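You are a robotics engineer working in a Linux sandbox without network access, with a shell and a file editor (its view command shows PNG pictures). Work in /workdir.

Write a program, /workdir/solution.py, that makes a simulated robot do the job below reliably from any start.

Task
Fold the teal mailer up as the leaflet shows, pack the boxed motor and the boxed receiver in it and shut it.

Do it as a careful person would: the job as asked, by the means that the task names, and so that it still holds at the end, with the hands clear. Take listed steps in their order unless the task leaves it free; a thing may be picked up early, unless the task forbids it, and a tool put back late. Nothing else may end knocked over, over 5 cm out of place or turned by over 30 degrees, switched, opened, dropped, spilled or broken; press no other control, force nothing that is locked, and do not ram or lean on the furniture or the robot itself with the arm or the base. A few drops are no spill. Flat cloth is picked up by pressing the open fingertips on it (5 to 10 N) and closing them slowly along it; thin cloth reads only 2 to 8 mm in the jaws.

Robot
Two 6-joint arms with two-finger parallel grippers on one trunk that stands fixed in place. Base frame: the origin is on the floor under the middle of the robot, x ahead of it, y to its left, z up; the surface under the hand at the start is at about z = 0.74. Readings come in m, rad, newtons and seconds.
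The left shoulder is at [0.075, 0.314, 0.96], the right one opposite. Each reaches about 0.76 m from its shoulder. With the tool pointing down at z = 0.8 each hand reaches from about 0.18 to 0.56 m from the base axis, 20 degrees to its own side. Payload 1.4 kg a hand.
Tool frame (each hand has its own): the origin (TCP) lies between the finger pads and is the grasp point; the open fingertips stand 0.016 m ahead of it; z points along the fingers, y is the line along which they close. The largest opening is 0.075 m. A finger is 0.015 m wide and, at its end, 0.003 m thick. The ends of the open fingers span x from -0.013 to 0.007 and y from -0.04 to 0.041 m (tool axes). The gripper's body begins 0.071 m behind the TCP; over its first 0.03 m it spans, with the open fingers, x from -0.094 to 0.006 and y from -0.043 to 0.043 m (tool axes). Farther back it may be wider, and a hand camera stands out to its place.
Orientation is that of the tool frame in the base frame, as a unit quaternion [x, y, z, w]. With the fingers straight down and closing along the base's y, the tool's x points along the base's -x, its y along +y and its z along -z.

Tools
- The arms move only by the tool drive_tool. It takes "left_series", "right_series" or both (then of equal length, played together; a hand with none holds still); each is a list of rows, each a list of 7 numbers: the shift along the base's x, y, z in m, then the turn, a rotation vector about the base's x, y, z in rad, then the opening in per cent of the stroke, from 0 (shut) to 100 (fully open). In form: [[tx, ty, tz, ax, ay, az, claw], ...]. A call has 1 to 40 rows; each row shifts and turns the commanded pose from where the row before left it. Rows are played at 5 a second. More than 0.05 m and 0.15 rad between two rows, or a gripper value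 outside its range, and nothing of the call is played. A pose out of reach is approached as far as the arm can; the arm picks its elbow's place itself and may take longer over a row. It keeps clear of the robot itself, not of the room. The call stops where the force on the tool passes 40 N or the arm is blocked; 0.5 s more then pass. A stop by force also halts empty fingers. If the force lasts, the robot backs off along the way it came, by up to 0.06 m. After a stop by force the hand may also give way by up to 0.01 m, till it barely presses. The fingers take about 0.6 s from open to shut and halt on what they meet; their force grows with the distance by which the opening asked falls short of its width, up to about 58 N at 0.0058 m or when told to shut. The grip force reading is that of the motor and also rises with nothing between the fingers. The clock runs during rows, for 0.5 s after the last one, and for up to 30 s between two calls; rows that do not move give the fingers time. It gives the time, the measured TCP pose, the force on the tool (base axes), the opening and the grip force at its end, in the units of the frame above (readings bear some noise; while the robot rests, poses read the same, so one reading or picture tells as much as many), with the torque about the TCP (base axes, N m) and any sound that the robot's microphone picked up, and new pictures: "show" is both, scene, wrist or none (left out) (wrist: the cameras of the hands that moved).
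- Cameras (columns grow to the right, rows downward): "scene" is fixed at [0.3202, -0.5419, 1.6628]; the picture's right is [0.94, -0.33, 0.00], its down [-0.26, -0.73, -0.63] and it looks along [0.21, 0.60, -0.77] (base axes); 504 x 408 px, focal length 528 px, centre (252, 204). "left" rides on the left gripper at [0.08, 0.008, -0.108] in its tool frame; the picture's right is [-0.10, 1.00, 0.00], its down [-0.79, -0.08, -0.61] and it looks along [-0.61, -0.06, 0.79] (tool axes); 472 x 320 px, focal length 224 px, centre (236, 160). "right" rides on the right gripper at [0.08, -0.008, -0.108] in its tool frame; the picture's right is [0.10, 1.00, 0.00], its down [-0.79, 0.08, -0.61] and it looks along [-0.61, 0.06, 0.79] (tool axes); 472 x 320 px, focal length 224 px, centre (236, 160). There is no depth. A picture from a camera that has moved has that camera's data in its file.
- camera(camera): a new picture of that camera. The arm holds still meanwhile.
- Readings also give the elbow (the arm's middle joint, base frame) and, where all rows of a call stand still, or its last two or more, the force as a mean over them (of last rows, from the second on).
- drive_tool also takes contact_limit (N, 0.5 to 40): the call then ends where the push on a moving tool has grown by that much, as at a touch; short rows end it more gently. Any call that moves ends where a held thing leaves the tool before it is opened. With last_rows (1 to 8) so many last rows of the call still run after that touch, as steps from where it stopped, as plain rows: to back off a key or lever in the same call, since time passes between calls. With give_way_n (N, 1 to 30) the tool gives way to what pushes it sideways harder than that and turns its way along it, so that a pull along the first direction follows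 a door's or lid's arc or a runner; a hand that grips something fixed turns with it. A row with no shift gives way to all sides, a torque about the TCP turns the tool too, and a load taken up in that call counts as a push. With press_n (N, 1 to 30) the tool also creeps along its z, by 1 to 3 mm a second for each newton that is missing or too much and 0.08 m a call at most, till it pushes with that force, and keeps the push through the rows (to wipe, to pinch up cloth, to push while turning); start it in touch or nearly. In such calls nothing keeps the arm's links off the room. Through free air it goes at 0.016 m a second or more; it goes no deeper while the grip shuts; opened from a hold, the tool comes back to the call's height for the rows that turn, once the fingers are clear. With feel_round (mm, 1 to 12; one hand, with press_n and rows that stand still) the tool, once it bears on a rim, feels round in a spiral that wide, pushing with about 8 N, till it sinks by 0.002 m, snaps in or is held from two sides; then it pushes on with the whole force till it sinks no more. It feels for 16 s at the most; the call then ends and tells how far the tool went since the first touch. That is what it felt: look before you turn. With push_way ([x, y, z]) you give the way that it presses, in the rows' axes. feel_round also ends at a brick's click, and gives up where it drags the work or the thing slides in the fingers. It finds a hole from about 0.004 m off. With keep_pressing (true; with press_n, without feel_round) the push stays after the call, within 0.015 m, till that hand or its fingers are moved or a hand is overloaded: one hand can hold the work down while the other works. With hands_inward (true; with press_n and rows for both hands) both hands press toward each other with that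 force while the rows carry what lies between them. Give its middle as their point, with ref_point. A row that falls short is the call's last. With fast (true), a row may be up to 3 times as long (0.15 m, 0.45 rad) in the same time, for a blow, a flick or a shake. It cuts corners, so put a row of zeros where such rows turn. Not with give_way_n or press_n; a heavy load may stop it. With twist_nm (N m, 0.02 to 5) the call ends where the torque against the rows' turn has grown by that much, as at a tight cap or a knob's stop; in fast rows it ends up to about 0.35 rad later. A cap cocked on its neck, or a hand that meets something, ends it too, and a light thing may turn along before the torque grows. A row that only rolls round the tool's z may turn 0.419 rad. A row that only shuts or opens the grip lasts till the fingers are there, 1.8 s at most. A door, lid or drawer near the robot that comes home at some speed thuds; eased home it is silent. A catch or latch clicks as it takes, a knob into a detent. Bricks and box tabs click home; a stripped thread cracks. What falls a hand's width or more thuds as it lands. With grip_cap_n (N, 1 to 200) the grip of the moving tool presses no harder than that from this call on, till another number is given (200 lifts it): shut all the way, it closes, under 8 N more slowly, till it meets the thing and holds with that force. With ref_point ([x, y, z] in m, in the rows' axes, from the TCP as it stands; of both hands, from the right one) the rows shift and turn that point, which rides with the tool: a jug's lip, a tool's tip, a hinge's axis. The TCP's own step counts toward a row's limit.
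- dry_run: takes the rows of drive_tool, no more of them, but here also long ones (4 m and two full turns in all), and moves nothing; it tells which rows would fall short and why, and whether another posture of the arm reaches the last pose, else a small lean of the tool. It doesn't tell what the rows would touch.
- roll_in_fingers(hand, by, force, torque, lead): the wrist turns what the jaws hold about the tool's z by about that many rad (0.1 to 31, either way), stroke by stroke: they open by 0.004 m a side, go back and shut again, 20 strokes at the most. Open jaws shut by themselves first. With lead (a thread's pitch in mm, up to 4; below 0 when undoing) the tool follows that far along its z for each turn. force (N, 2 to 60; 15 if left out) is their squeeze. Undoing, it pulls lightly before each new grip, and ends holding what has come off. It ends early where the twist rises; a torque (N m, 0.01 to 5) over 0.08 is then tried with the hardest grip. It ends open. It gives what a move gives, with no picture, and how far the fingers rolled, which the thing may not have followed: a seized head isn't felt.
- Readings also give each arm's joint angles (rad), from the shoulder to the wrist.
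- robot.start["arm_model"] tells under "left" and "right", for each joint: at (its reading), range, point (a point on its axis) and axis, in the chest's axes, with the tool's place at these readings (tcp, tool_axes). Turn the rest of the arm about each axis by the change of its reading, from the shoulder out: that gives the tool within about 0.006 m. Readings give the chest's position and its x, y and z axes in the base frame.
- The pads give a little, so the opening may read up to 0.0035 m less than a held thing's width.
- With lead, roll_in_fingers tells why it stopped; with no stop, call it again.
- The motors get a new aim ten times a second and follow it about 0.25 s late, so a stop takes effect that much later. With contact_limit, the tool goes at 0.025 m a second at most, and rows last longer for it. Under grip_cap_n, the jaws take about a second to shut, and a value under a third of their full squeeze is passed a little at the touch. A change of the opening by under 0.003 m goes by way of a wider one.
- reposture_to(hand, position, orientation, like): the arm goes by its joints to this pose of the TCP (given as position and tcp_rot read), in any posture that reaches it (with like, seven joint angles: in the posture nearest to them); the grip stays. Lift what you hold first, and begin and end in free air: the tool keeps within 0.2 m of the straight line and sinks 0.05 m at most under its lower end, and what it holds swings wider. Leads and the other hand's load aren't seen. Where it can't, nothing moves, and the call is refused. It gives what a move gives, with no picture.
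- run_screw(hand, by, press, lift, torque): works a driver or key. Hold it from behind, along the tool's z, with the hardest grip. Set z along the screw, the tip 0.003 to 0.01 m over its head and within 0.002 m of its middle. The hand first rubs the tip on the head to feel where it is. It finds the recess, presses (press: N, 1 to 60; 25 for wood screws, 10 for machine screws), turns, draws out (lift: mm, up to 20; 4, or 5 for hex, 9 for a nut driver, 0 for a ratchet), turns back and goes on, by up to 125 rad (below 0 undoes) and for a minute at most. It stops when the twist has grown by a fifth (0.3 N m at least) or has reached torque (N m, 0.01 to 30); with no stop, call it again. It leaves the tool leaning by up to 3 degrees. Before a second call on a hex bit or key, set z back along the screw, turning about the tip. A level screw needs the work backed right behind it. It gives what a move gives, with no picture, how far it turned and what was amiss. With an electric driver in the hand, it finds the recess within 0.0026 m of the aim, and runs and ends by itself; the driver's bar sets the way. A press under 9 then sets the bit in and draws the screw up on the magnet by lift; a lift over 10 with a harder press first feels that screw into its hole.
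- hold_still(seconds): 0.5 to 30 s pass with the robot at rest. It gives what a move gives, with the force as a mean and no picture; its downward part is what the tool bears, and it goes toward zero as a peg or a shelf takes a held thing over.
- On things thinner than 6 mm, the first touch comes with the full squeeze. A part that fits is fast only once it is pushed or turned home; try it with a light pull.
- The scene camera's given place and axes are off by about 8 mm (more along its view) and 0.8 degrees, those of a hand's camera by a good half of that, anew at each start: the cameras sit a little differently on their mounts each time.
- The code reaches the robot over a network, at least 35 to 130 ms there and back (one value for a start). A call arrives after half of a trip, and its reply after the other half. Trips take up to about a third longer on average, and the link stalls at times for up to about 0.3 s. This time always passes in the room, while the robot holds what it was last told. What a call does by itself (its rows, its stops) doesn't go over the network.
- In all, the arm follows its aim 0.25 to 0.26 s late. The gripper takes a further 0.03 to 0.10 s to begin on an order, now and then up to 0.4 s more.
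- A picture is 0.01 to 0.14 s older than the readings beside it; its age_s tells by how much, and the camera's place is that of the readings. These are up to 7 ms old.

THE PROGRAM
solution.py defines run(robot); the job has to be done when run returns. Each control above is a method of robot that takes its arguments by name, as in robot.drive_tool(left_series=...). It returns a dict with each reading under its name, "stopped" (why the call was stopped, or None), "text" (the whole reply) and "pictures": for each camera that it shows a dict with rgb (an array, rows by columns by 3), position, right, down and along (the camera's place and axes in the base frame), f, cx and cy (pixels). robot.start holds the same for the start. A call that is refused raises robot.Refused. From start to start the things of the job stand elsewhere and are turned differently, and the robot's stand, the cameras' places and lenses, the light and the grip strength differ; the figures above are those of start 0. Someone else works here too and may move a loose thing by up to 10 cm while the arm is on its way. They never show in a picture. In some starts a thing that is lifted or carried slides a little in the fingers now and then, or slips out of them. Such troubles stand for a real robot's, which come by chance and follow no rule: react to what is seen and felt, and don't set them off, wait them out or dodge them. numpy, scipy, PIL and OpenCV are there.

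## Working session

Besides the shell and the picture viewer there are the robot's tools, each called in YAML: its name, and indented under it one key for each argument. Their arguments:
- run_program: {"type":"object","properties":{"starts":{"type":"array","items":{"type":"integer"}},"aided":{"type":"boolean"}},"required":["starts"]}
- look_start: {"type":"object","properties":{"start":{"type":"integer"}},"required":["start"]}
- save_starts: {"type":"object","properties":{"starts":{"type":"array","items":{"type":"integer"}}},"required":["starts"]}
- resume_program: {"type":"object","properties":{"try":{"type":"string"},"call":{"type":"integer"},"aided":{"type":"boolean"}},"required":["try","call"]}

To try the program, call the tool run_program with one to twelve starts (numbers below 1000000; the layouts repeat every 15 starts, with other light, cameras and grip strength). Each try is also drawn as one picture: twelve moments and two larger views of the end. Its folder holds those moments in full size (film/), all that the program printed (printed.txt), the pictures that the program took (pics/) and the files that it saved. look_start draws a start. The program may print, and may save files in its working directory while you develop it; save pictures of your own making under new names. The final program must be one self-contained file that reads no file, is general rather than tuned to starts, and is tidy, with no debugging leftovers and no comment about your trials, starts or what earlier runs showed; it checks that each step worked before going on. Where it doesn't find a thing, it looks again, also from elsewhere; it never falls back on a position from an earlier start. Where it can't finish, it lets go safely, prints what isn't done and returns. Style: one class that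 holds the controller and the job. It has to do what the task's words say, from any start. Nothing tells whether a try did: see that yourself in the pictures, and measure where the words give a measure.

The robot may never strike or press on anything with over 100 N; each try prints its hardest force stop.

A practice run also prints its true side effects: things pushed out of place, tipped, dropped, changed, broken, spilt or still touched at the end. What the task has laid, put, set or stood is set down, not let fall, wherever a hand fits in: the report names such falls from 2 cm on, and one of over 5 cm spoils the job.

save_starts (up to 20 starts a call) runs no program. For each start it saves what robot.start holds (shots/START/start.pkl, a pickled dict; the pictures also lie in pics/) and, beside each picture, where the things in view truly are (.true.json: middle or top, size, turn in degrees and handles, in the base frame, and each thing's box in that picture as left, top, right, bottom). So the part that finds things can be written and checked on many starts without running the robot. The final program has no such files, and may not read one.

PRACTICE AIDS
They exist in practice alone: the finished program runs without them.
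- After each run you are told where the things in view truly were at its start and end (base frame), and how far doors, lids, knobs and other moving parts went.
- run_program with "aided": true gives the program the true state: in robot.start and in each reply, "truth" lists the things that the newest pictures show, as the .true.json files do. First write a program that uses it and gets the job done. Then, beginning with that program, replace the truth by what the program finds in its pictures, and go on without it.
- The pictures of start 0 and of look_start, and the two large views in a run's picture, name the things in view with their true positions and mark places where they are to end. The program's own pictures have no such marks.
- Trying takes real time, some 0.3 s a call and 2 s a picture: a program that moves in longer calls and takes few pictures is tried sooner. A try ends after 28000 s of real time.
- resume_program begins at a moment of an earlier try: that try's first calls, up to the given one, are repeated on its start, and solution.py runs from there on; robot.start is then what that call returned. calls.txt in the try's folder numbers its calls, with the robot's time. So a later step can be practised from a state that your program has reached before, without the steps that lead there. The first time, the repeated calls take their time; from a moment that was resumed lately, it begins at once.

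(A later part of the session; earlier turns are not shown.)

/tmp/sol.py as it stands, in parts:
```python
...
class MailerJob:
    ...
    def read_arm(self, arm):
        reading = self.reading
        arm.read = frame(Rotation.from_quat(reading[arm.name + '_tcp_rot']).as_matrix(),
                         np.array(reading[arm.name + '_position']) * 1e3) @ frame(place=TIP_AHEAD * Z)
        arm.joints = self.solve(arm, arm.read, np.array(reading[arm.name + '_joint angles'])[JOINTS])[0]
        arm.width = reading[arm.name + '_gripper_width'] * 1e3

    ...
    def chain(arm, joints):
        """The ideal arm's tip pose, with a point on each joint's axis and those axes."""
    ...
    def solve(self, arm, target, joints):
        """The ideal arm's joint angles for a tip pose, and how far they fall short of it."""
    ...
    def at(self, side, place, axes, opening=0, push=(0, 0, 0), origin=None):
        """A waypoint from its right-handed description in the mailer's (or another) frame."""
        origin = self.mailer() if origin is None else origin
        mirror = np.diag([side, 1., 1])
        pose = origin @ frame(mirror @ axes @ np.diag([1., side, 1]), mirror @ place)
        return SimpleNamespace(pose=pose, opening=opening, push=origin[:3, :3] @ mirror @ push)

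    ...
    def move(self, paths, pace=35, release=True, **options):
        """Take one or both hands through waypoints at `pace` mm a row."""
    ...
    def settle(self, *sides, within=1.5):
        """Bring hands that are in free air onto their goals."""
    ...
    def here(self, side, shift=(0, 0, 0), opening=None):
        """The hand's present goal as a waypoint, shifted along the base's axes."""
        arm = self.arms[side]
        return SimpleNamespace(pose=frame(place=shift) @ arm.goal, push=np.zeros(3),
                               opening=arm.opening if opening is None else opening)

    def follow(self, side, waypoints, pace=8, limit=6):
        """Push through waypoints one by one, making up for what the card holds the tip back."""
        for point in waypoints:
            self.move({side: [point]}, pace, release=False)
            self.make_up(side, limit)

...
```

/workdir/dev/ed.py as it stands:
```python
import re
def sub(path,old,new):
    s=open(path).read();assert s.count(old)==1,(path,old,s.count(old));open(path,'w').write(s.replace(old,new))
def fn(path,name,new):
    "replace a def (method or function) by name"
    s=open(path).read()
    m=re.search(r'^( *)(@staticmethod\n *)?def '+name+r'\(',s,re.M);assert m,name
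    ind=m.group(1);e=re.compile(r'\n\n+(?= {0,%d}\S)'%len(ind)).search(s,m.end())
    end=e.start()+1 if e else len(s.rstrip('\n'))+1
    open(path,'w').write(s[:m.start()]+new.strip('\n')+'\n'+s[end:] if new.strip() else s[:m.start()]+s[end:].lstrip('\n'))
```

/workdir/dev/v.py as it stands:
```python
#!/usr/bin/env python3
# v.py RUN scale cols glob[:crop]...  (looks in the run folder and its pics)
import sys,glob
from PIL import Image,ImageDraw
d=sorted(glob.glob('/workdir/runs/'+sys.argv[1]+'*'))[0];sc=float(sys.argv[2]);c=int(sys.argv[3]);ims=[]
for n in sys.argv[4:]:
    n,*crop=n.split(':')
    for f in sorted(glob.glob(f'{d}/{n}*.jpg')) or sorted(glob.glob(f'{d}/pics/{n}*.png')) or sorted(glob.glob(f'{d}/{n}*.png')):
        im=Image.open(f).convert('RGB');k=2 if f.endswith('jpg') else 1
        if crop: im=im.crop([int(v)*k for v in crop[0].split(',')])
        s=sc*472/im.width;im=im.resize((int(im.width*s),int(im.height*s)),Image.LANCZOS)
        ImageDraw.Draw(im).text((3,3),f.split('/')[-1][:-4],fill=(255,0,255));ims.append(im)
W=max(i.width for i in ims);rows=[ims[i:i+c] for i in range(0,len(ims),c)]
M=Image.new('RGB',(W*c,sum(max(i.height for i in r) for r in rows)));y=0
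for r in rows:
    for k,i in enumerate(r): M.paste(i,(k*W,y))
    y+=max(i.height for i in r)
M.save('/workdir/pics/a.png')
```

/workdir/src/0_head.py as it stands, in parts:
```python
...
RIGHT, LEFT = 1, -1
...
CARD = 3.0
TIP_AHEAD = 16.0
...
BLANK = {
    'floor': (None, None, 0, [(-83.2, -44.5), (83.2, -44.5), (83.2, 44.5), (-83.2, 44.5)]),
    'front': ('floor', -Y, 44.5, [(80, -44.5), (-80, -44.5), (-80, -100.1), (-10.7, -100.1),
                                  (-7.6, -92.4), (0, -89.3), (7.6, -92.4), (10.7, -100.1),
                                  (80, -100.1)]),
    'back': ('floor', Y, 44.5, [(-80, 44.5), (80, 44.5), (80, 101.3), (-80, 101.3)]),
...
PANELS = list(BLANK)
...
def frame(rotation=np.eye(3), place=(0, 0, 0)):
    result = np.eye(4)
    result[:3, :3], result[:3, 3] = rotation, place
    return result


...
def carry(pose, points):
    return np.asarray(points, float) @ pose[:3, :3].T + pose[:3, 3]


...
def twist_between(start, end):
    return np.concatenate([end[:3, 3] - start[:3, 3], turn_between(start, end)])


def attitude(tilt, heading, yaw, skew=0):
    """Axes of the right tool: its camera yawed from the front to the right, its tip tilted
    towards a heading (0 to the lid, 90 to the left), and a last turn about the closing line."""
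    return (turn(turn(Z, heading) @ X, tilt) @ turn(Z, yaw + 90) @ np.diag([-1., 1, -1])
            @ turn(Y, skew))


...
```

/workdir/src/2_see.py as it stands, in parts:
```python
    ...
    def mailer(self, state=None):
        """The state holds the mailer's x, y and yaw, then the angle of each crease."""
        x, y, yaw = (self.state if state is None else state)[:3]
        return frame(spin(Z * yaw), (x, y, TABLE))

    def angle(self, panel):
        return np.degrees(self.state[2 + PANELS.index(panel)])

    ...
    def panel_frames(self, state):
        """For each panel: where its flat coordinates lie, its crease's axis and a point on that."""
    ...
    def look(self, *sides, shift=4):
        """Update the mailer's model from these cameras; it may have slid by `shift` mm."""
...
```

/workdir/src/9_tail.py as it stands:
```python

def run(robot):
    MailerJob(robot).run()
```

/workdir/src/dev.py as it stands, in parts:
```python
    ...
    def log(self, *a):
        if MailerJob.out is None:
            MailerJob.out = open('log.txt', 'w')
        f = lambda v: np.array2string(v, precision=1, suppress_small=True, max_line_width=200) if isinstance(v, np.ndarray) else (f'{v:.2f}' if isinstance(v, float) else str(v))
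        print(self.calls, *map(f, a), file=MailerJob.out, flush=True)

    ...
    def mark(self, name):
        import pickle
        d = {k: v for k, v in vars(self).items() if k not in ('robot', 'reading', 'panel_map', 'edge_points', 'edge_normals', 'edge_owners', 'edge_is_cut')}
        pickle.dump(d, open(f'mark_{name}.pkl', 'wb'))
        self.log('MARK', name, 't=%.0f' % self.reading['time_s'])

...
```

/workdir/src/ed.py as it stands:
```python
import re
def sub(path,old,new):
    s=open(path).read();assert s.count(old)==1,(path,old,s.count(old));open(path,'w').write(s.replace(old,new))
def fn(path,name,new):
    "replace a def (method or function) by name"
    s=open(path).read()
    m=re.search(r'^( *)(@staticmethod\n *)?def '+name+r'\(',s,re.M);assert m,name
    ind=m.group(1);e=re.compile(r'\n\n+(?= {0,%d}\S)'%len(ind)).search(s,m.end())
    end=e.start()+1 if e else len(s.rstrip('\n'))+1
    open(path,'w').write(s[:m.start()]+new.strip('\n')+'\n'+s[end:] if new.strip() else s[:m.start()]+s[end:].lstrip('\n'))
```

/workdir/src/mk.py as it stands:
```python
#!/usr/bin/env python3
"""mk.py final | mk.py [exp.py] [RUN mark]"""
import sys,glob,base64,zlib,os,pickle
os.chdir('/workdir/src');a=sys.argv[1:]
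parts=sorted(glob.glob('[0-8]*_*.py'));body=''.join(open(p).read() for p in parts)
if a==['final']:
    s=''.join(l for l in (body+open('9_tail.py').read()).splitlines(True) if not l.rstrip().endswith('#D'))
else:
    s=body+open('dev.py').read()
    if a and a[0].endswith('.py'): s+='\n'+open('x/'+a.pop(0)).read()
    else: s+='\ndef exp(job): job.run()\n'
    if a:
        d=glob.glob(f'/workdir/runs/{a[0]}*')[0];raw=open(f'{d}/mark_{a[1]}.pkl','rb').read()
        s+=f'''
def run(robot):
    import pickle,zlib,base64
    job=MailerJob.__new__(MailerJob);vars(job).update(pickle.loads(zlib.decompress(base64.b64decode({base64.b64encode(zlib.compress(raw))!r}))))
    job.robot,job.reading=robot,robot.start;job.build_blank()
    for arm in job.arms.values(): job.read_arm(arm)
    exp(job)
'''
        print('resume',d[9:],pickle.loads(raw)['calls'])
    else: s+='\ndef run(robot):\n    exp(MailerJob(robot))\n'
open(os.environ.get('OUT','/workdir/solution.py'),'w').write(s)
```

```bash
cat /workdir/runs/016*/log.txt
```

```text
1   r [ 300.2 -199.6  201.5] e [0.2 0.4 1.5] F [ 0.2 -0.1 -1.1] w75
1   l [-299.9  200.2  200.6] e [0.1 0.2 0.6] F [-0.   0.1 -0.2] w75
4 found [462. -40.] 264.00
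5   r [129.2 -31.5 128.4] e [ 0.5  0.5 -1.6] F [-0.1  0.1  0.1] w75
5   l [109.7 -57.6 128.7] e [-0.3 -0.6 -1.3] F [ 0.2 -0.1  0.7] w75
6 sight 1 0.95 300.00 [ 2.3 18.9  1.6] [-73.5  18.  -35.9]
7 sight -1 0.99 285.00 [ 10.4 -10.9  -7.4] [15.6 22.4  8.5]
7 solved [0.1 0.1 0.2] 0.23 [445.5 -36.5] 264.47
8   r [115.6  15.3  80.2] e [-2.   2.6  0.2] F [ 0.2 -0.1  0.1] w75
8   l [101.6  -9.7  80. ] e [ 0.1 -1.2 -0. ] F [ 0.2 -0.3  0.7] w75
9 sight 1 0.99 202.00 [ 0.1  0.9 -0.5] [-6.4  3.9 -0.8]
10 sight -1 0.99 207.00 [-0.6 -1.2  1.4] [ 2.3 -3.9 -4.2]
10 solved [0.5 0.6 0.7] 0.32 [442.4 -35.2] 264.65
11   r [157.4  28.8  69.5] e [-0.  -0.4 -0.5] F [0.2 0.  0.3] w75
11   l [141.7  -1.   68.4] e [ 0.4 -2.2 -1.6] F [ 0.3 -0.1  0.7] w75
12 sight 1 0.98 244.00 [ 0.6 -0.6 -0.4] [-0.4  6.3  0.8]
13 sight -1 0.98 255.00 [ 0.3 -3.3  4.2] [-7.7 -5.5  5.2]
14   r [133.2 -44.1  80.3] e [-0.9 -0.7  0.3] F [-0.4  1.6 -2. ] w75
14   l [106.1 -67.1  78.8] e [ 1.3 -1.4 -1.2] F [-0.1  0.1  0.1] w75
15 sight 1 0.98 235.00 [-1.  -0.6 -1.4] [ 2.1  2.6 -3.8]
16 sight -1 0.99 232.00 [ 2.1 -1.  -3.3] [10.3  7.7 -9.2]
17   r [136.6  37.3  58.6] e [ 0.1  0.1 -1.4] F [-0.   0.1 -0.1] w75
17   l [123.   14.2  60.5] e [0.8 1.2 0.5] F [ 0.1 -0.3  0. ] w75
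18 sight 1 0.98 216.00 [-0.3  0.4  0.8] [ 1.4  2.  -1.1]
19 sight -1 0.97 214.00 [-0.8 -1.3  0.7] [ 2.8  1.3 -8.8]
19 tips 1 [304.8 135.8 188.1 124.5]
19 tips -1 [298.5 128.2 173.1 139.5]
19 solved [0.8 1.8 2. ] 0.51 [441.7 -36. ] 264.22
20 scene [ -1.6 -14.1 -11.4] [ 3.4 13.1  2. ]
20 MARK cal1 t=18
21   r [60.  49.8 12.7] e [-1.9  1.7  0.7] F [0.1 0.2 0.3] w0
21   l [60.4 41.  14.2] e [-1.5 -0.8  2.2] F [0.2 0.1 0.2] w0
22   r [60.8 48.6  4.3] e [-1.1  0.5  1.3] F [ 0.3 -0.1 -3.5] w0
22   l [61.5 39.4  4.4] e [-0.4 -2.5  1.4] F [ 0.1  0.2 -3.8] w0
23   r [26.5 12.2  5.4] e [1.4 3.2 2.4] F [-2.9 -1.6 -5.5] w0
23   l [ 95.3 -16.2   3.9] e [-2.2 -6.5  0.9] F [ 1.6 -1.2 -5. ] w0
24   r [25.6  9.2 12.6] e [ 0.5  0.2 -2.4] F [ 0.2 -0.1  0.9] w0
24   l [ 95.7 -10.6  16.1] e [-1.8 -0.8  1.1] F [-0.1  0.5 -1.9] w0
25   r [ 70.6 -59.7  89.4] e [ 0.3  0.2 -0.6] F [ 0.1 -0.1  0.2] w0
25   l [130.4 -81.3  89.6] e [ 1.8 -1.2 -0.4] F [-0.1 -0.1  0.3] w0
27 LOOK [1, -1] 0.98/502 [409.8 -12.2] -93.9 d [  9.8 -12.2] 
28   r [63.2 46.8 13.2] e [ 1.2 -0.3  1.2] F [-0.5  0.1 -0.9] w0
28   l [62.4 40.9 12.2] e [ 0.4 -2.   0.2] F [ 0.2 -0.2  0.3] w0
29   r [62.8 45.5  3.9] e [ 0.8 -1.7  0.9] F [-0.3  0.2 -4.4] w0
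29   l [63.5 40.   3.8] e [ 1.5 -2.9  0.8] F [-0.4  0.2 -4.8] w0
30   r [48.8 39.8  4.7] e [ 1.7 -0.7  1.7] F [-3.  -0.6 -5.2] w0
30   l [77.7 27.3  3.6] e [ 1.5 -0.7  0.6] F [ 1.2 -1.6 -5. ] w0
31   r [46.  36.4 11.2] e [-1.1 -4.1 -3.8] F [ 1.3 -0.   2.4] w0
31   l [77.7 25.9 13.2] e [ 1.4 -2.  -1.8] F [-0.5  0.4 -1.2] w0
32   r [ 88.8 -30.2  90.5] e [-1.1 -1.4  0.5] F [0.2 0.1 0.5] w0
32   l [109.9 -44.9  88.1] e [ 0.2 -2.5 -1.9] F [ 0.4 -0.3  1.5] w0
34 LOOK [1, -1] 0.98/492 [402.7  -1.5] -91.3 d [ 2.7 -1.5] 
35   r [102.3 -42.   91.1] e [0.3 0.7 1.1] F [-0.2  0.  -0.8] w75
35   l [ 97.8 -47.7  89.5] e [-0.1 -0.4 -0.5] F [ 0.2 -0.   0.4] w74
36 sight 1 0.89 203.00 [ 0.6 -1.1  0.4] [ 2.4 -3.1 -1.9]
37 sight -1 0.96 268.00 [-0.3  1.3  0.4] [-1.3  0.6  2.8]
37 solved [1.  1.7 1.9] 0.52 [402.4  -1.9] 268.59
38   r [169.9  -1.6  45.3] e [-0.8 -1.   0.3] F [0.7 0.2 0.8] w75
38   l [170.2 -10.7  46.1] e [ 1.  -1.8  1.1] F [-0.5 -0.  -0.3] w74
39 sight 1 0.98 209.00 [-0.1  0.  -0.4] [ 2.5 -3.5 -0.3]
40 sight -1 0.97 224.00 [-0.3  3.2  1.1] [-3.3 -3.4  0.4]
40 solved [1.  1.7 2. ] 0.53 [402.5  -1.3] 268.65
41   r [122.7 -83.5  48.8] e [-0.5 -1.5 -1.2] F [-0.3  2.5 -2.6] w75
41   l [119.6 -89.2  47.3] e [ 2.8 -1.6 -2.7] F [-0.1 -1.7  2.3] w74
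42 sight 1 0.99 161.00 [-0.5  0.1  0.3] [-1.  -1.7  1.6]
43 sight -1 0.98 176.00 [ 0.2 -0.1 -0.1] [-1.5 -3.3 -4.3]
44   r [90.3 48.5 61.5] e [0.2 1.2 1.5] F [-0.1 -0.   0.1] w75
44   l [90.  43.4 59.8] e [ 0.2  0.4 -0.2] F [ 0.4 -0.6  0.2] w74
45 sight 1 0.99 162.00 [-1.1 -1.1 -0.3] [-2.5  2.6 -3.6]
46 sight -1 1.00 163.00 [-0.8  0.9  0.2] [4.2 0.6 1.1]
47   r [ 93.8 -26.2  43. ] e [ 2.  -3.5 -2. ] F [-0.   0.3 -0.2] w75
47   l [ 87.7 -28.7  44.7] e [-0.4 -1.7 -0.3] F [ 0.3 -0.4  1.2] w74
48 sight 1 0.99 177.00 [-0.2 -0.7  0.3] [ 1.8  4.1 -2.4]
49 sight -1 0.95 184.00 [-0.2  1.4  0.1] [-9.2 -2.7 -4.4]
50   r [110.6  17.5 131.5] e [-0.2 -0.3  1.5] F [-0.3  0.3 -0.5] w75
50   l [110.2  11.  131.3] e [ 1.1 -1.6  1.3] F [-0.4  0.3 -0.5] w74
51 sight 1 0.97 232.00 [-1.8  0.   0.3] [-3.8  0.5 -1.1]
52 sight -1 0.97 234.00 [-1.7 -0.3  0.1] [ 2.1 -2.4 -2. ]
53   r [201.1  -9.9  61. ] e [-0.4  0.2  1. ] F [-0.1  0.1 -0.2] w75
53   l [198.6 -20.5  60.8] e [ 0.2 -1.   0.8] F [-0.  -0.1  0.6] w74
54 sight 1 0.98 191.00 [-0.6  1.7 -0.1] [ 4.3 -2.9  2. ]
55 sight -1 0.98 216.00 [-0.6 -1.6  0.8] [-4.8 -2.3  0.5]
55 solved [1.2 2.  2.2] 0.57 [400.8   0. ] 268.86
56 scene [ -5.6 -19.9 -12.3] [ 8.9 12.5  5. ]
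56 MARK cal2 t=64
```

```bash
cd /workdir/src
cat > 5_tools.py <<'E'
    # ---- Handling card ----

    def lie(self, side, name, degrees=None):
        """Where a panel's flat coordinates lie for the right hand, at its own or another angle."""
        panel = name if name in BLANK else (name, side)
        state = self.state.copy()
        if degrees is not None:
            state[2 + PANELS.index(panel)] = np.radians(degrees)
        mirror = np.diag([side, 1., 1, 1])
        return mirror @ np.linalg.inv(self.mailer()) @ self.panel_frames(state)[0][PANELS.index(panel)] @ mirror

    @staticmethod
    def ahead(axes, way, finger=None):
        """How far the end of the shut fingers, or of one finger, reaches along `way` from its middle."""
        return np.abs(way @ axes) @ (6, 2.5 if finger is None else 1.25, 0)

    def against(self, side, panel, point, axes, gap=0, force=0):
        """A waypoint with the shut fingertips at a point on a panel's outer face."""
        inward = panel[:3, 2]
        place = carry(panel, (*point, 0)) - inward * (gap + self.ahead(axes, inward))
        return self.at(side, place, axes, push=force * inward)

    def hold(self, side, place, axes, force=12):
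        """Pin the card to the table with shut fingers."""
        x, y, z = place
        z += self.ahead(axes, Z)
        self.move({side: [self.at(side, (x, y, z + 8), axes)]})
        self.move({side: [self.at(side, (x, y, z), axes), self.at(side, (x, y, z), axes, push=-force * Z)]}, 4)

    def let_go(self, side, rise=15):
        self.move({side: [self.here(side), self.here(side, rise * Z)]}, 8)

    def pry(self, side, name, edge, outward, heading, yaw, skew, degrees):
        """Lift a flat panel by its edge with one corner of a fingertip."""
        axes, opening = attitude(35, heading, yaw, skew), 30
        lower = axes[:, 1] * -np.sign(axes[2, 1]) * (opening / 2 + 1.25)
        offset = outward * self.ahead(axes, outward, 1) + Z * self.ahead(axes, Z, 1) - lower

        def point(angle, gap, rise, push):
            panel = self.lie(side, name, angle)
            return self.at(side, carry(panel, edge) + offset + gap * outward + rise * Z, axes, opening,
                           panel[:3, :3] @ push)

        self.move({side: [point(0, 8, 40, 0 * Z), point(0, 8, 8, 0 * Z)]})
        self.settle(side)
        self.look(side)
        self.move({side: [point(0, 6, 0, 0 * Z), point(0, 6, 0, -1.5 * Z)]}, 4)
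        self.move({side: [point(0, 0, 0, -1.5 * Z - 1.5 * outward), point(0, 0, 0, -1 * Z - 5 * outward)]}, 3)
        self.move({side: [point(0, 0, 0, -4 * outward)]
                   + [point(angle, 0, 0, -3.5 * outward + Z) for angle in np.linspace(0, degrees, 5)[1:]]}, 3)
        self.look(side)  #D
        self.move({side: [point(degrees, 0, 0, 0 * Z), point(degrees, 20, 0, 0 * Z)]}, 8)

E
cat > x/a.py <<'E'
def exp(j):
    L,R=LEFT,RIGHT
    j.look(R,L)
    j.move({L:[j.at(L,(60,-20,60),attitude(30,60,10))]})
    j.hold(L,(50,-15,CARD),attitude(30,60,10))
    j.pry(R,'back ear',(119,68,0),X,90,0,15,40)
    j.look(R);j.mark('ear')
    A=attitude(50,90,0)
    j.move({R:[j.at(R,(135,76,10),A)]});j.settle(R)
    j.move({R:[j.at(R,(120,76,3.5),A),j.at(R,(88,76,4),A)]},5);j.look(R)
    for a in (10,20,35,50,65,80,95):
        A=attitude(min(50+a*.4,65),90,0)
        p=j.against(R,j.lie(R,'back',a),(max(84-a*.4,68),76),A,force=2)
        j.follow(R,[p]);j.look(R)
    j.move({R:[j.here(R),j.at(R,(90,80,30),A),j.at(R,(150,80,40),A)]},15);j.look(R,0);j.mark('up')
E
./mk.py a.py 016 cal2
```

```text
resume runs/016_start3 56
```

resume_program:
  try: "runs/016_start3"
  call: 56
  aided: true

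```text
start 3: the program ran to its end; ended at 103 s after 39 calls; force stops 0; side effects: mb box is still touched; picture: runs/017_start3/film.png
truly, at the start (base frame, m): teal mailer middle [0.452, -0.034, 0.741], turned -96.0 degrees; boxed motor middle [0.39, 0.242, 0.75], turned 45.0 degrees; teal mailer inside top [0.456, -0.034, 0.743], turned -96.0 degrees; boxed receiver middle [0.404, -0.3, 0.748], turned 23.0 degrees; teal mailer right front ear middle [0.371, -0.125, 0.741], turned to -0.0 degrees (shut 90.0, open 0.0); teal mailer right inner wall middle [0.434, -0.208, 0.741], turned to -0.0 degrees (shut 90.0, open 0.0); teal mailer right wall top middle [0.437, -0.177, 0.741], turned to -0.0 degrees (shut 90.0, open 0.0); teal mailer right outer wall middle [0.441, -0.145, 0.741], turned to -0.0 degrees (shut 90.0, open 0.0); teal mailer left front ear middle [0.39, 0.072, 0.741], turned to -0.0 degrees (shut 90.0, open 0.0); teal mailer front wall middle [0.379, -0.026, 0.741], turned to 0.0 degrees (shut 90.0, open 0.0); teal mailer right back ear middle [0.513, -0.139, 0.741], turned to 0.0 degrees (shut 90.0, open 0.0); teal mailer left outer wall middle [0.462, 0.078, 0.741], turned to -0.0 degrees (shut 90.0, open 0.0); teal mailer left wall top middle [0.466, 0.11, 0.741], turned to -0.0 degrees (shut 90.0, open 0.0); teal mailer left inner wall middle [0.469, 0.14, 0.741], turned to -0.0 degrees (shut 90.0, open 0.0); teal mailer back wall middle [0.524, -0.041, 0.741], turned to -0.0 degrees (shut 90.0, open 0.0); teal mailer right lid wing middle [0.586, -0.14, 0.741], turned to 0.0 degrees (shut 90.0, open 0.0)
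truly, at the end (base frame, m): teal mailer middle [0.411, 0.002, 0.741], turned -88.0 degrees; boxed motor middle [0.39, 0.242, 0.75], turned 45.0 degrees; teal mailer inside top [0.415, 0.003, 0.743], turned -88.0 degrees; boxed receiver middle [0.404, -0.3, 0.748], turned 23.0 degrees; teal mailer left outer wall middle [0.407, 0.114, 0.742], turned to 0.1 degrees (shut 90.0, open 0.0); teal mailer left front ear middle [0.336, 0.099, 0.742], turned to 0.0 degrees (shut 90.0, open 0.0); teal mailer right back ear middle [0.486, -0.094, 0.742], turned to 0.0 degrees (shut 90.0, open 0.0); teal mailer front wall middle [0.338, 0.0, 0.742], turned to 0.1 degrees (shut 90.0, open 0.0); teal mailer left wall top middle [0.406, 0.146, 0.742], turned to -0.0 degrees (shut 90.0, open 0.0); teal mailer right inner wall middle [0.417, -0.172, 0.742], turned to -0.0 degrees (shut 90.0, open 0.0); teal mailer right wall top middle [0.416, -0.141, 0.742], turned to -0.0 degrees (shut 90.0, open 0.0); teal mailer left back ear middle [0.479, 0.104, 0.742], turned to 0.1 degrees (shut 90.0, open 0.0); teal mailer right lid wing middle [0.558, -0.085, 0.742], turned to 0.1 degrees (shut 90.0, open 0.0); teal mailer right outer wall middle [0.415, -0.109, 0.742], turned to 0.2 degrees (shut 90.0, open 0.0); teal mailer back wall middle [0.484, 0.005, 0.742], turned to -0.0 degrees (shut 90.0, open 0.0); teal mailer left inner wall middle [0.405, 0.177, 0.742], turned to -0.0 degrees (shut 90.0, open 0.0)
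truly, parts that move: teal mailer right front ear turns from 90 (shut) to 0 (open) degrees: -0 at the start, -0 to -0 on the way, -0 at the end; teal mailer right inner wall turns from 90 (shut) to 0 (open) degrees: -0 at the start, -0 to -0 on the way, -0 at the end; teal mailer right wall top turns from 90 (shut) to 0 (open) degrees: -0 at the start, -0 to -0 on the way, -0 at the end; teal mailer right outer wall turns from 90 (shut) to 0 (open) degrees: -0 at the start, -0 to 0.2 on the way, 0.2 at the end; teal mailer left front ear turns from 90 (shut) to 0 (open) degrees: -0 at the start, -0 to -0 on the way, 0 at the end; teal mailer front wall turns from 90 (shut) to 0 (open) degrees: 0 at the start, 0 to 0.1 on the way, 0.1 at the end; teal mailer right back ear turns from 90 (shut) to 0 (open) degrees: 0 at the start, 0 to 0.7 on the way, 0 at the end; teal mailer left outer wall turns from 90 (shut) to 0 (open) degrees: -0 at the start, -0 to 0.1 on the way, 0.1 at the end
```

```bash
cat /workdir/runs/017*/log.txt; /workdir/dev/v.py 017 0.8 4 v
```

```text
58 LOOK [1, -1] 0.98/413 [397.6   0.8] -89.1 d [-3.2  0.8] 
59   l [ 59.8 -23.5  58.8] e [-0.2 -3.5 -1.2] F [ 1.3 -0.5  1.9] w0
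60   l [ 49.5 -15.8  14.9] e [-0.5 -0.8  1. ] F [0.  0.2 0. ] w0
61   l [ 51.1 -19.    2.8] e [ 1.1 -4.  -3. ] F [ 1.2 -0.5 -9.5] w0
62   r [114.6  61.8  14. ] e [-1.  -6.2 -5.3] F [1.3 0.1 1.7] w30
63   r [114.9  73.8  20.8] e [-0.7  5.8  1.4] F [0.5 0.2 0.4] w30
64   r [116.8  64.5  16.6] e [ 1.2 -3.5 -2.7] F [0.4 0.5 0.3] w30
65   r [115.   73.6  27.2] e [-0.6  5.6  7.9] F [ 0.  -0.1 -0.4] w30
66 LOOK [1] 0.98/129 [399.3   1.5] -89.1 d [1.8 0.7] 
67   r [112.9  70.4  11.8] e [-0.7  2.4  0.5] F [-0.  -0.1 -1.7] w30
68   r [102.   68.1  12.6] e [-5.6  0.1  1.3] F [-3.3 -1.  -0.7] w31
69   r [84.1 67.2 39.2] e [-15.3  -0.9   2.5] F [ 0.2  0.4 -0.8] w30
70 LOOK [1] 0.99/99 [400.8   4.5] -87.8 d [1.4 3. ] 
71   r [114.7  89.7  35.8] e [-4.8 21.7 -0.9] F [ 1.9 -4.   1.7] w30
72 LOOK [1] 0.99/135 [411.5   4.2] -88.1 d [10.7 -0.2] 
72 MARK ear t=85
73   r [134.3  80.4  12. ] e [-0.7  4.4  2. ] F [ 0.2 -0.3  0.1] w0
74   r [134.9  78.9  10.6] e [-0.1  2.9  0.6] F [ 0.3 -0.9 -0.1] w0
75   r [135.1  66.2   6.3] e [ 0.1 -9.8 -3.7] F [ 0.3 -0.1 -0.1] w0
76   r [135.   78.8  13.9] e [0.  2.8 3.9] F [-0.  -0.1 -0.6] w0
77   r [87.7 74.   2.9] e [-0.3 -2.  -1.1] F [ 0.3 -0.   0.3] w0
78 LOOK [1] 0.78/122 [402.7   4.4] -86.8 d [-8.8  0.1] 
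79   r [76.1 74.2 11.6] e [-3.9 -2.1  9.1] F [ 0.5 -0.4  0.4] w0
80 LOOK [1] 1.00/110 [398.1   4.3] -87.7 d [-4.7 -0.1] 
81   r [75.3 76.   6.6] e [-0.7 -0.  -0.4] F [0.1 0.2 0.1] w0
82 LOOK [1] 1.00/104 [399.4   3.7] -87.8 d [ 1.4 -0.6] 
83   r [71.2 73.5 15.1] e [ 1.2 -0.7  1.1] F [-0.7  0.5 -0.1] w0
84 LOOK [1] 0.99/97 [399.3   3.1] -88.0 d [-0.1 -0.6] 
85   r [69.5 65.6 13.1] e [ 1.5 -5.  -7.7] F [-0.7  0.1 -0. ] w0
86 LOOK [1] 0.99/88 [399.6   4.7] -87.8 d [0.3 1.5] 
87   r [64.4 66.4 28.9] e [-3.6  1.5  2.2] F [ 0.6 -0.2  0. ] w0
88 LOOK [1] 0.96/98 [398.4   5.2] -87.6 d [-1.2  0.5] 
89   r [67.2 53.4 28.1] e [-0.8 -4.2 -3.1] F [ 1.   0.2 -0.1] w0
90 LOOK [1] 0.92/91 [398.8   5.5] -87.7 d [0.4 0.3] 
91   r [68.6 48.9 30.6] e [ 0.6 -0.5 -3. ] F [ 0.7  0.2 -0.7] w0
92 LOOK [1] 0.92/88 [399.1   4.6] -87.7 d [ 0.3 -0.8] 
93   r [149.7  79.8  41.1] e [-0.3 -0.2  1.1] F [0.1 0.  0. ] w0
95 LOOK [1, 0] 0.99/402 [398.7   2.2] -88.1 d [-0.4 -2.4] 
95 MARK up t=103
```

View /workdir/pics/a.png

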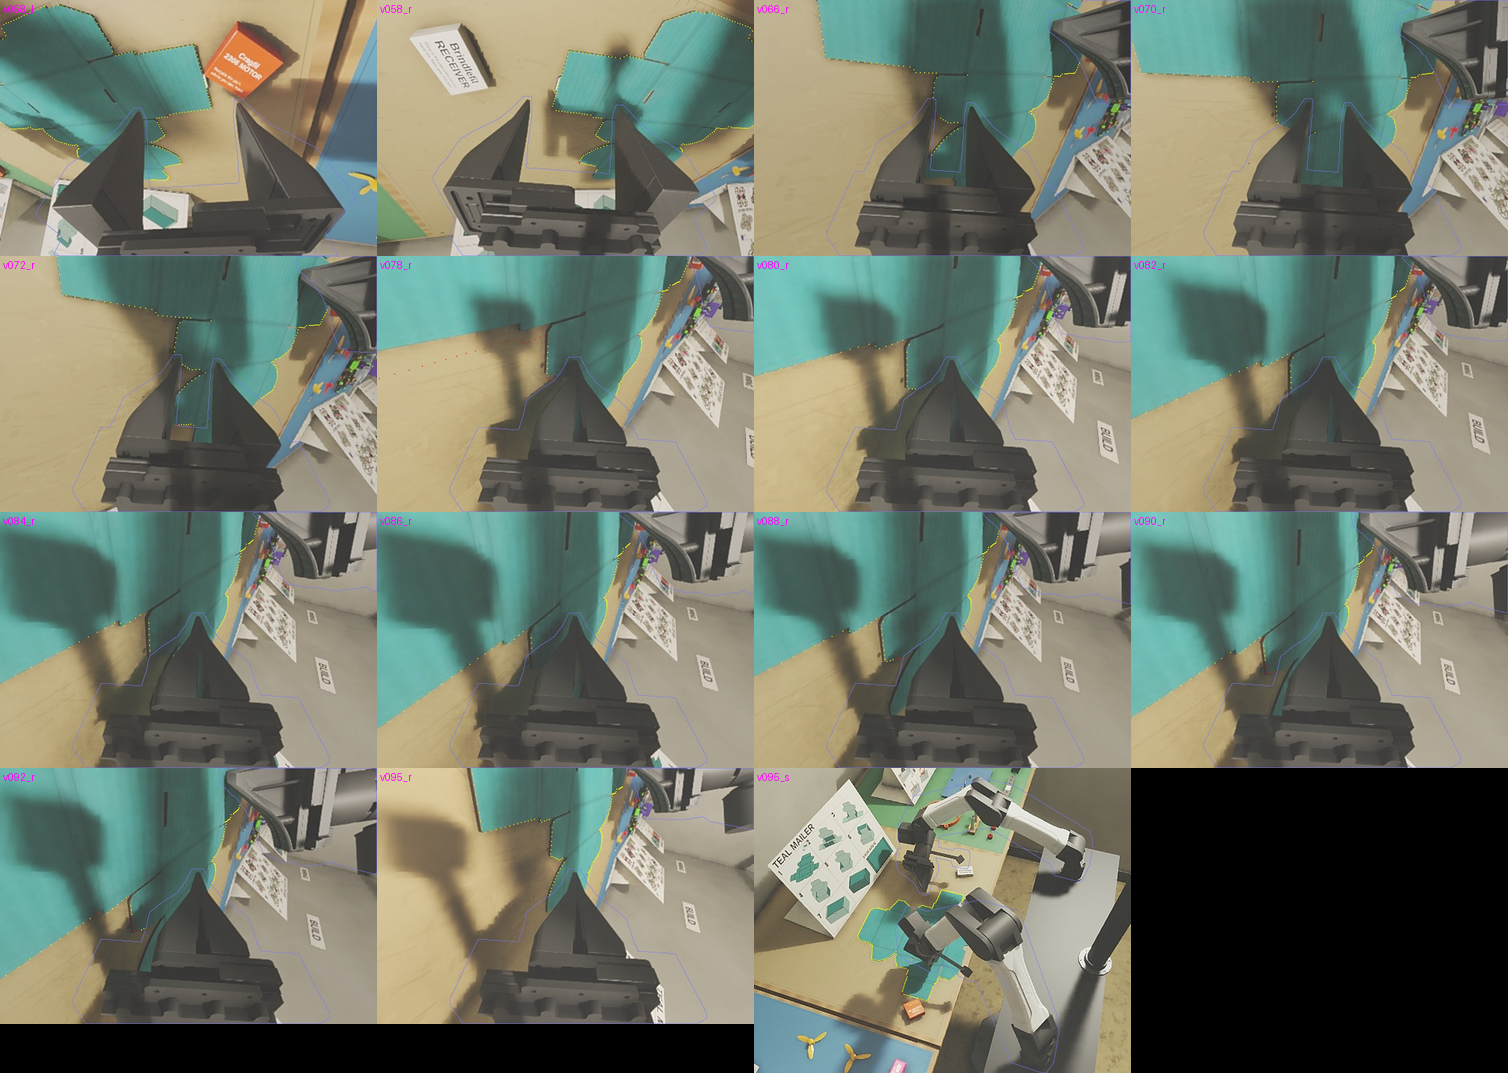

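```bash
cd /workdir/src; cat > x/a.py <<'E'
def exp(j):
    R=RIGHT;arm=j.arms[R]
    j.move({R:[j.at(R,(120,60,70),attitude(35,90,0,15))]})
    q0=j.solve(arm,arm.aim,arm.joints)[0]
    def go(qs,tag):
        rows=[]
        for d in qs:
            aim=j.chain(arm,q0+d/1000)[0]
            t=twist_between(*(p@frame(place=-TIP_AHEAD*Z) for p in(arm.aim,aim)));arm.aim=aim
            rows.append([*map(float,t[:3]/1e3),*map(float,t[3:]),0])
        j.reading=j.robot.drive_tool(right_series=rows);j.read_arm(arm)
        j.log(tag,'cmd %.0f'%d,'q',(arm.joints-q0)*1000,'trail',d-(arm.joints-q0)*1000)
    go(np.linspace(0,-50,6),'ramp');go([-50],'wait')
    go(np.linspace(-50,0,11),'slow');go([0],'wait')
    for d in range(3,22,3): go([d],'step')
    for d in range(17,-28,-4): go([d],'back')
    go([25],'jump');go([25],'wait');go([-25],'jump');go([-25],'wait')
    go(np.linspace(-25,25,5),'ramp4');go(np.linspace(25,-25,11),'ramp10')
    go([-5],'j20');go([5],'j10');go([-25],'j30');go([-15,-5,0,5],'r30')
    for k in range(3):
        c=40*(k%2)
        go(c+np.array([22,-20,17,-14,12,-10,8,-6,4,-2,0]),'dither')
    for k in range(3):
        c=40*(1-k%2)
        go(c+np.array([20,20,-16,-16,12,12,-8,-8,4,4,0]),'dither2')
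E
./mk.py a.py 016 cal2
```

```text
resume runs/016_start3 56
```

resume_program:
  try: "runs/016_start3"
  call: 56
  aided: true

```text
start 3: the program crashed; ended at 89 s after 25 calls; force stops 0; side effects: none; picture: runs/018_start3/film.png
truly, at the start (base frame, m): teal mailer middle [0.452, -0.034, 0.741], turned -96.0 degrees; boxed motor middle [0.39, 0.242, 0.75], turned 45.0 degrees; teal mailer inside top [0.456, -0.034, 0.743], turned -96.0 degrees; boxed receiver middle [0.404, -0.3, 0.748], turned 23.0 degrees; teal mailer right front ear middle [0.371, -0.125, 0.741], turned to -0.0 degrees (shut 90.0, open 0.0); teal mailer right inner wall middle [0.434, -0.208, 0.741], turned to -0.0 degrees (shut 90.0, open 0.0); teal mailer right wall top middle [0.437, -0.177, 0.741], turned to -0.0 degrees (shut 90.0, open 0.0); teal mailer right outer wall middle [0.441, -0.145, 0.741], turned to -0.0 degrees (shut 90.0, open 0.0); teal mailer left front ear middle [0.39, 0.072, 0.741], turned to -0.0 degrees (shut 90.0, open 0.0); teal mailer front wall middle [0.379, -0.026, 0.741], turned to 0.0 degrees (shut 90.0, open 0.0); teal mailer right back ear middle [0.513, -0.139, 0.741], turned to 0.0 degrees (shut 90.0, open 0.0); teal mailer left outer wall middle [0.462, 0.078, 0.741], turned to -0.0 degrees (shut 90.0, open 0.0); teal mailer left wall top middle [0.466, 0.11, 0.741], turned to -0.0 degrees (shut 90.0, open 0.0); teal mailer left inner wall middle [0.469, 0.14, 0.741], turned to -0.0 degrees (shut 90.0, open 0.0); teal mailer back wall middle [0.524, -0.041, 0.741], turned to -0.0 degrees (shut 90.0, open 0.0); teal mailer right lid wing middle [0.586, -0.14, 0.741], turned to 0.0 degrees (shut 90.0, open 0.0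)
truly, at the end (base frame, m): teal mailer middle [0.41, 0.002, 0.742], turned -89.0 degrees; boxed motor middle [0.39, 0.242, 0.75], turned 45.0 degrees; teal mailer inside top [0.414, 0.002, 0.743], turned -89.0 degrees; boxed receiver middle [0.404, -0.3, 0.748], turned 23.0 degrees; teal mailer left inner wall middle [0.407, 0.176, 0.742], turned to -0.0 degrees (shut 90.0, open 0.0); teal mailer right back ear middle [0.483, -0.096, 0.742], turned to 0.1 degrees (shut 90.0, open 0.0); teal mailer left wall top middle [0.407, 0.145, 0.742], turned to -0.0 degrees (shut 90.0, open 0.0); teal mailer right wall top middle [0.412, -0.142, 0.742], turned to -0.0 degrees (shut 90.0, open 0.0); teal mailer right outer wall middle [0.411, -0.11, 0.742], turned to 0.0 degrees (shut 90.0, open 0.0); teal mailer right lid wing middle [0.555, -0.088, 0.742], turned to 0.1 degrees (shut 90.0, open 0.0); teal mailer left outer wall middle [0.408, 0.114, 0.742], turned to 0.1 degrees (shut 90.0, open 0.0); teal mailer right inner wall middle [0.412, -0.173, 0.742], turned to -0.0 degrees (shut 90.0, open 0.0); teal mailer left front ear middle [0.337, 0.099, 0.742], turned to 0.0 degrees (shut 90.0, open 0.0); teal mailer left back ear middle [0.479, 0.102, 0.742], turned to 0.1 degrees (shut 90.0, open 0.0); teal mailer back wall middle [0.483, 0.003, 0.742], turned to 0.1 degrees (shut 90.0, open 0.0); teal mailer lid middle [0.554, 0.004, 0.742], turned to -0.0 degrees (shut 90.0, open 0.0)
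truly, parts that move: teal mailer right front ear turns from 90 (shut) to 0 (open) degrees: -0 at the start, -0 to -0 on the way, -0 at the end; teal mailer right inner wall turns from 90 (shut) to 0 (open) degrees: -0 at the start, -0 to -0 on the way, -0 at the end; teal mailer right wall top turns from 90 (shut) to 0 (open) degrees: -0 at the start, -0 to -0 on the way, -0 at the end; teal mailer right outer wall turns from 90 (shut) to 0 (open) degrees: -0 at the start, -0 to -0 on the way, 0 at the end; teal mailer left front ear turns from 90 (shut) to 0 (open) degrees: -0 at the start, -0 to -0 on the way, 0 at the end; teal mailer front wall turns from 90 (shut) to 0 (open) degrees: 0 at the start, 0 to 0 on the way, 0 at the end; teal mailer right back ear turns from 90 (shut) to 0 (open) degrees: 0 at the start, 0 to 0.1 on the way, 0.1 at the end; teal mailer left outer wall turns from 90 (shut) to 0 (open) degrees: -0 at the start, -0 to 0.1 on the way, 0.1 at the end
Traceback (most recent call last):
  File "solution.py", line 948, in run
    exp(job)
    ~~~^^^^^
  File "solution.py", line 933, in exp
    go([25],'jump');go([25],'wait');go([-25],'jump');go([-25],'wait')
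    ~~^^^^^^^^^^^^^
  File "solution.py", line 927, in go
    j.reading=j.robot.drive_tool(right_series=rows);j.read_arm(arm)
              ~~~~~~~~~~~~~~~~~~^^^^^^^^^^^^^^^^^^^
Refused: row 1 steps farther than a row can; nothing moved
```

```bash
cat /workdir/runs/018*/log.txt; sed -n '12,18p' /workdir/runs/017*/calls.txt | cut -c1-600
```

```text
57   r [119.6  59.3  69.9] e [-0.4 -0.7 -0.1] F [0.2 0.  0.3] w0
57 ramp cmd -50 q [-43.6 -30.5 -44.6 -41.7 -38.8 -45.3] trail [ -6.4 -19.5  -5.4  -8.3 -11.2  -4.7]
57 wait cmd -50 q [-44.3 -29.8 -47.2 -41.7 -38.8 -45.4] trail [ -5.7 -20.2  -2.8  -8.3 -11.2  -4.6]
57 slow cmd 0 q [ -1.9 -15.7   5.   -5.   -5.9  -5.7] trail [ 1.9 15.7 -5.   5.   5.9  5.7]
57 wait cmd 0 q [ -1.7 -15.7   5.   -5.2  -5.9  -5.5] trail [ 1.7 15.7 -5.   5.2  5.9  5.5]
57 step cmd 3 q [ -2.  -13.5   6.5  -3.1  -6.5  -3.6] trail [ 5.  16.5 -3.5  6.1  9.5  6.6]
57 step cmd 6 q [  2.7 -12.9   7.1  -2.5   0.4   5.3] trail [ 3.3 18.9 -1.1  8.5  5.6  0.7]
57 step cmd 9 q [ 4.8 -6.3  6.1  5.5 -0.9  6.6] trail [ 4.2 15.3  2.9  3.5  9.9  2.4]
57 step cmd 12 q [ 9.1  2.3  4.7 16.4  6.8  7.1] trail [ 2.9  9.7  7.3 -4.4  5.2  4.9]
57 step cmd 15 q [ 9.5  7.6  1.9 20.   6.2  7.3] trail [ 5.5  7.4 13.1 -5.   8.8  7.7]
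57 step cmd 18 q [14.7  7.9 28.8  7.4 11.  16.3] trail [  3.3  10.1 -10.8  10.6   7.    1.7]
57 step cmd 21 q [19.8 10.5 24.4 18.3 13.5 16.1] trail [ 1.2 10.5 -3.4  2.7  7.5  4.9]
57 back cmd 17 q [16.6 12.2 15.3 21.1 12.6 14.6] trail [ 0.4  4.8  1.7 -4.1  4.4  2.4]
57 back cmd 13 q [15.1  7.7 20.3 15.5 11.6 17. ] trail [-2.1  5.3 -7.3 -2.5  1.4 -4. ]
57 back cmd 9 q [14.2  7.3 10.6 13.4 12.8 16.4] trail [-5.2  1.7 -1.6 -4.4 -3.8 -7.4]
57 back cmd 5 q [10.8 11.3  3.5 14.7  8.1  6.7] trail [-5.8 -6.3  1.5 -9.7 -3.1 -1.7]
57 back cmd 1 q [ 8.3  7.4 13.7 -7.1  3.5  9.4] trail [ -7.3  -6.4 -12.7   8.1  -2.5  -8.4]
57 back cmd -3 q [ 6.1  5.8 16.5 -8.   4.2  5. ] trail [ -9.1  -8.8 -19.5   5.   -7.2  -8. ]
57 back cmd -7 q [ -2.3  -2.3  18.8 -16.   -1.5   3.3] trail [ -4.7  -4.7 -25.8   9.   -5.5 -10.3]
57 back cmd -11 q [-2.7 -3.5  0.5 -9.8 -0.2 -0.5] trail [ -8.3  -7.5 -11.5  -1.2 -10.8 -10.5]
57 back cmd -15 q [ -9.4  -4.4  -7.8 -10.6  -6.6  -8.5] trail [ -5.6 -10.6  -7.2  -4.4  -8.4  -6.5]
57 back cmd -19 q [-13.1  -5.4 -28.   -4.3 -12.2 -17.7] trail [ -5.9 -13.6   9.  -14.7  -6.8  -1.3]
57 back cmd -23 q [-19.9  -9.7 -22.7 -19.2 -12.8 -19.3] trail [ -3.1 -13.3  -0.3  -3.8 -10.2  -3.7]
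57 back cmd -27 q [-22.7 -11.9 -23.2 -22.  -18.3 -24.8] trail [ -4.3 -15.1  -3.8  -5.   -8.7  -2.2]
12 11.5 s camera
13 11.8 s camera
14 14.9 s drive_tool
15 15.0 s camera
16 15.3 s camera
17 17.5 s drive_tool
18 17.6 s camera
```

```bash
cd /workdir/src; cat > x/a.py <<'E'
def exp(j):
    R=RIGHT;arm=j.arms[R]
    j.move({R:[j.at(R,(120,60,70),attitude(35,90,0,15))]})
    q0=j.solve(arm,arm.aim,arm.joints)[0];j.log(q0*1000)
    def go(qs,tag):
        rows=[]
        for d in qs:
            aim=j.chain(arm,q0+d/1000)[0]
            t=twist_between(*(p@frame(place=-TIP_AHEAD*Z) for p in(arm.aim,aim)));arm.aim=aim
            rows.append([*map(float,t[:3]/1e3),*map(float,t[3:]),0])
        j.reading=j.robot.drive_tool(right_series=rows);j.read_arm(arm)
        j.log(tag,d[1:4],'q',((arm.joints-q0)*1000)[1:4],'F',np.array(j.reading['right_force']),j.reading['time_s'])
    e=np.eye(6)
    for d in list(range(0,49,6))+list(range(42,-7,-6)): go([d*e[2]],'J3')
    go([0*e[2]],'');
    for d in list(range(0,49,6)): go([d*e[1]],'J2')
    for d in list(range(6,49,6)): go([48*e[1]+d*e[2]]*4,'J3 long')
E
./mk.py a.py 016 cal2
```

```text
resume runs/016_start3 56
```

resume_program:
  try: "runs/016_start3"
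  call: 56
  aided: true

```text
start 3: the program ran to its end; ended at 101 s after 37 calls; force stops 0; side effects: none; picture: runs/019_start3/film.png
truly, at the start (base frame, m): teal mailer middle [0.452, -0.034, 0.741], turned -96.0 degrees; boxed motor middle [0.39, 0.242, 0.75], turned 45.0 degrees; teal mailer inside top [0.456, -0.034, 0.743], turned -96.0 degrees; boxed receiver middle [0.404, -0.3, 0.748], turned 23.0 degrees; teal mailer right front ear middle [0.371, -0.125, 0.741], turned to -0.0 degrees (shut 90.0, open 0.0); teal mailer right inner wall middle [0.434, -0.208, 0.741], turned to -0.0 degrees (shut 90.0, open 0.0); teal mailer right wall top middle [0.437, -0.177, 0.741], turned to -0.0 degrees (shut 90.0, open 0.0); teal mailer right outer wall middle [0.441, -0.145, 0.741], turned to -0.0 degrees (shut 90.0, open 0.0); teal mailer left front ear middle [0.39, 0.072, 0.741], turned to -0.0 degrees (shut 90.0, open 0.0); teal mailer front wall middle [0.379, -0.026, 0.741], turned to 0.0 degrees (shut 90.0, open 0.0); teal mailer right back ear middle [0.513, -0.139, 0.741], turned to 0.0 degrees (shut 90.0, open 0.0); teal mailer left outer wall middle [0.462, 0.078, 0.741], turned to -0.0 degrees (shut 90.0, open 0.0); teal mailer left wall top middle [0.466, 0.11, 0.741], turned to -0.0 degrees (shut 90.0, open 0.0); teal mailer left inner wall middle [0.469, 0.14, 0.741], turned to -0.0 degrees (shut 90.0, open 0.0); teal mailer back wall middle [0.524, -0.041, 0.741], turned to -0.0 degrees (shut 90.0, open 0.0); teal mailer right lid wing middle [0.586, -0.14, 0.741], turned to 0.0 degrees (shut 90.0, open 0.0)
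truly, at the end (base frame, m): teal mailer middle [0.41, 0.002, 0.742], turned -89.0 degrees; boxed motor middle [0.39, 0.242, 0.75], turned 45.0 degrees; teal mailer inside top [0.414, 0.002, 0.743], turned -89.0 degrees; boxed receiver middle [0.404, -0.3, 0.748], turned 23.0 degrees; teal mailer right wall top middle [0.412, -0.142, 0.742], turned to -0.0 degrees (shut 90.0, open 0.0); teal mailer right back ear middle [0.483, -0.096, 0.742], turned to 0.1 degrees (shut 90.0, open 0.0); teal mailer right outer wall middle [0.411, -0.11, 0.742], turned to 0.0 degrees (shut 90.0, open 0.0); teal mailer right inner wall middle [0.412, -0.173, 0.742], turned to -0.0 degrees (shut 90.0, open 0.0); teal mailer left inner wall middle [0.407, 0.176, 0.742], turned to -0.0 degrees (shut 90.0, open 0.0); teal mailer left wall top middle [0.407, 0.145, 0.742], turned to -0.0 degrees (shut 90.0, open 0.0); teal mailer left outer wall middle [0.408, 0.114, 0.742], turned to 0.1 degrees (shut 90.0, open 0.0); teal mailer right lid wing middle [0.555, -0.088, 0.742], turned to 0.1 degrees (shut 90.0, open 0.0); teal mailer right front ear middle [0.34, -0.099, 0.742], turned to -0.0 degrees (shut 90.0, open 0.0); teal mailer left front ear middle [0.337, 0.099, 0.742], turned to 0.0 degrees (shut 90.0, open 0.0); teal mailer back wall middle [0.483, 0.003, 0.742], turned to 0.1 degrees (shut 90.0, open 0.0); teal mailer left back ear middle [0.479, 0.102, 0.742], turned to 0.1 degrees (shut 90.0, open 0.0)
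truly, parts that move: teal mailer right front ear turns from 90 (shut) to 0 (open) degrees: -0 at the start, -0 to -0 on the way, -0 at the end; teal mailer right inner wall turns from 90 (shut) to 0 (open) degrees: -0 at the start, -0 to -0 on the way, -0 at the end; teal mailer right wall top turns from 90 (shut) to 0 (open) degrees: -0 at the start, -0 to -0 on the way, -0 at the end; teal mailer right outer wall turns from 90 (shut) to 0 (open) degrees: -0 at the start, -0 to -0 on the way, 0 at the end; teal mailer left front ear turns from 90 (shut) to 0 (open) degrees: -0 at the start, -0 to -0 on the way, 0 at the end; teal mailer front wall turns from 90 (shut) to 0 (open) degrees: 0 at the start, 0 to 0 on the way, 0 at the end; teal mailer right back ear turns from 90 (shut) to 0 (open) degrees: 0 at the start, 0 to 0.1 on the way, 0.1 at the end; teal mailer left outer wall turns from 90 (shut) to 0 (open) degrees: -0 at the start, -0 to 0.1 on the way, 0.1 at the end
```

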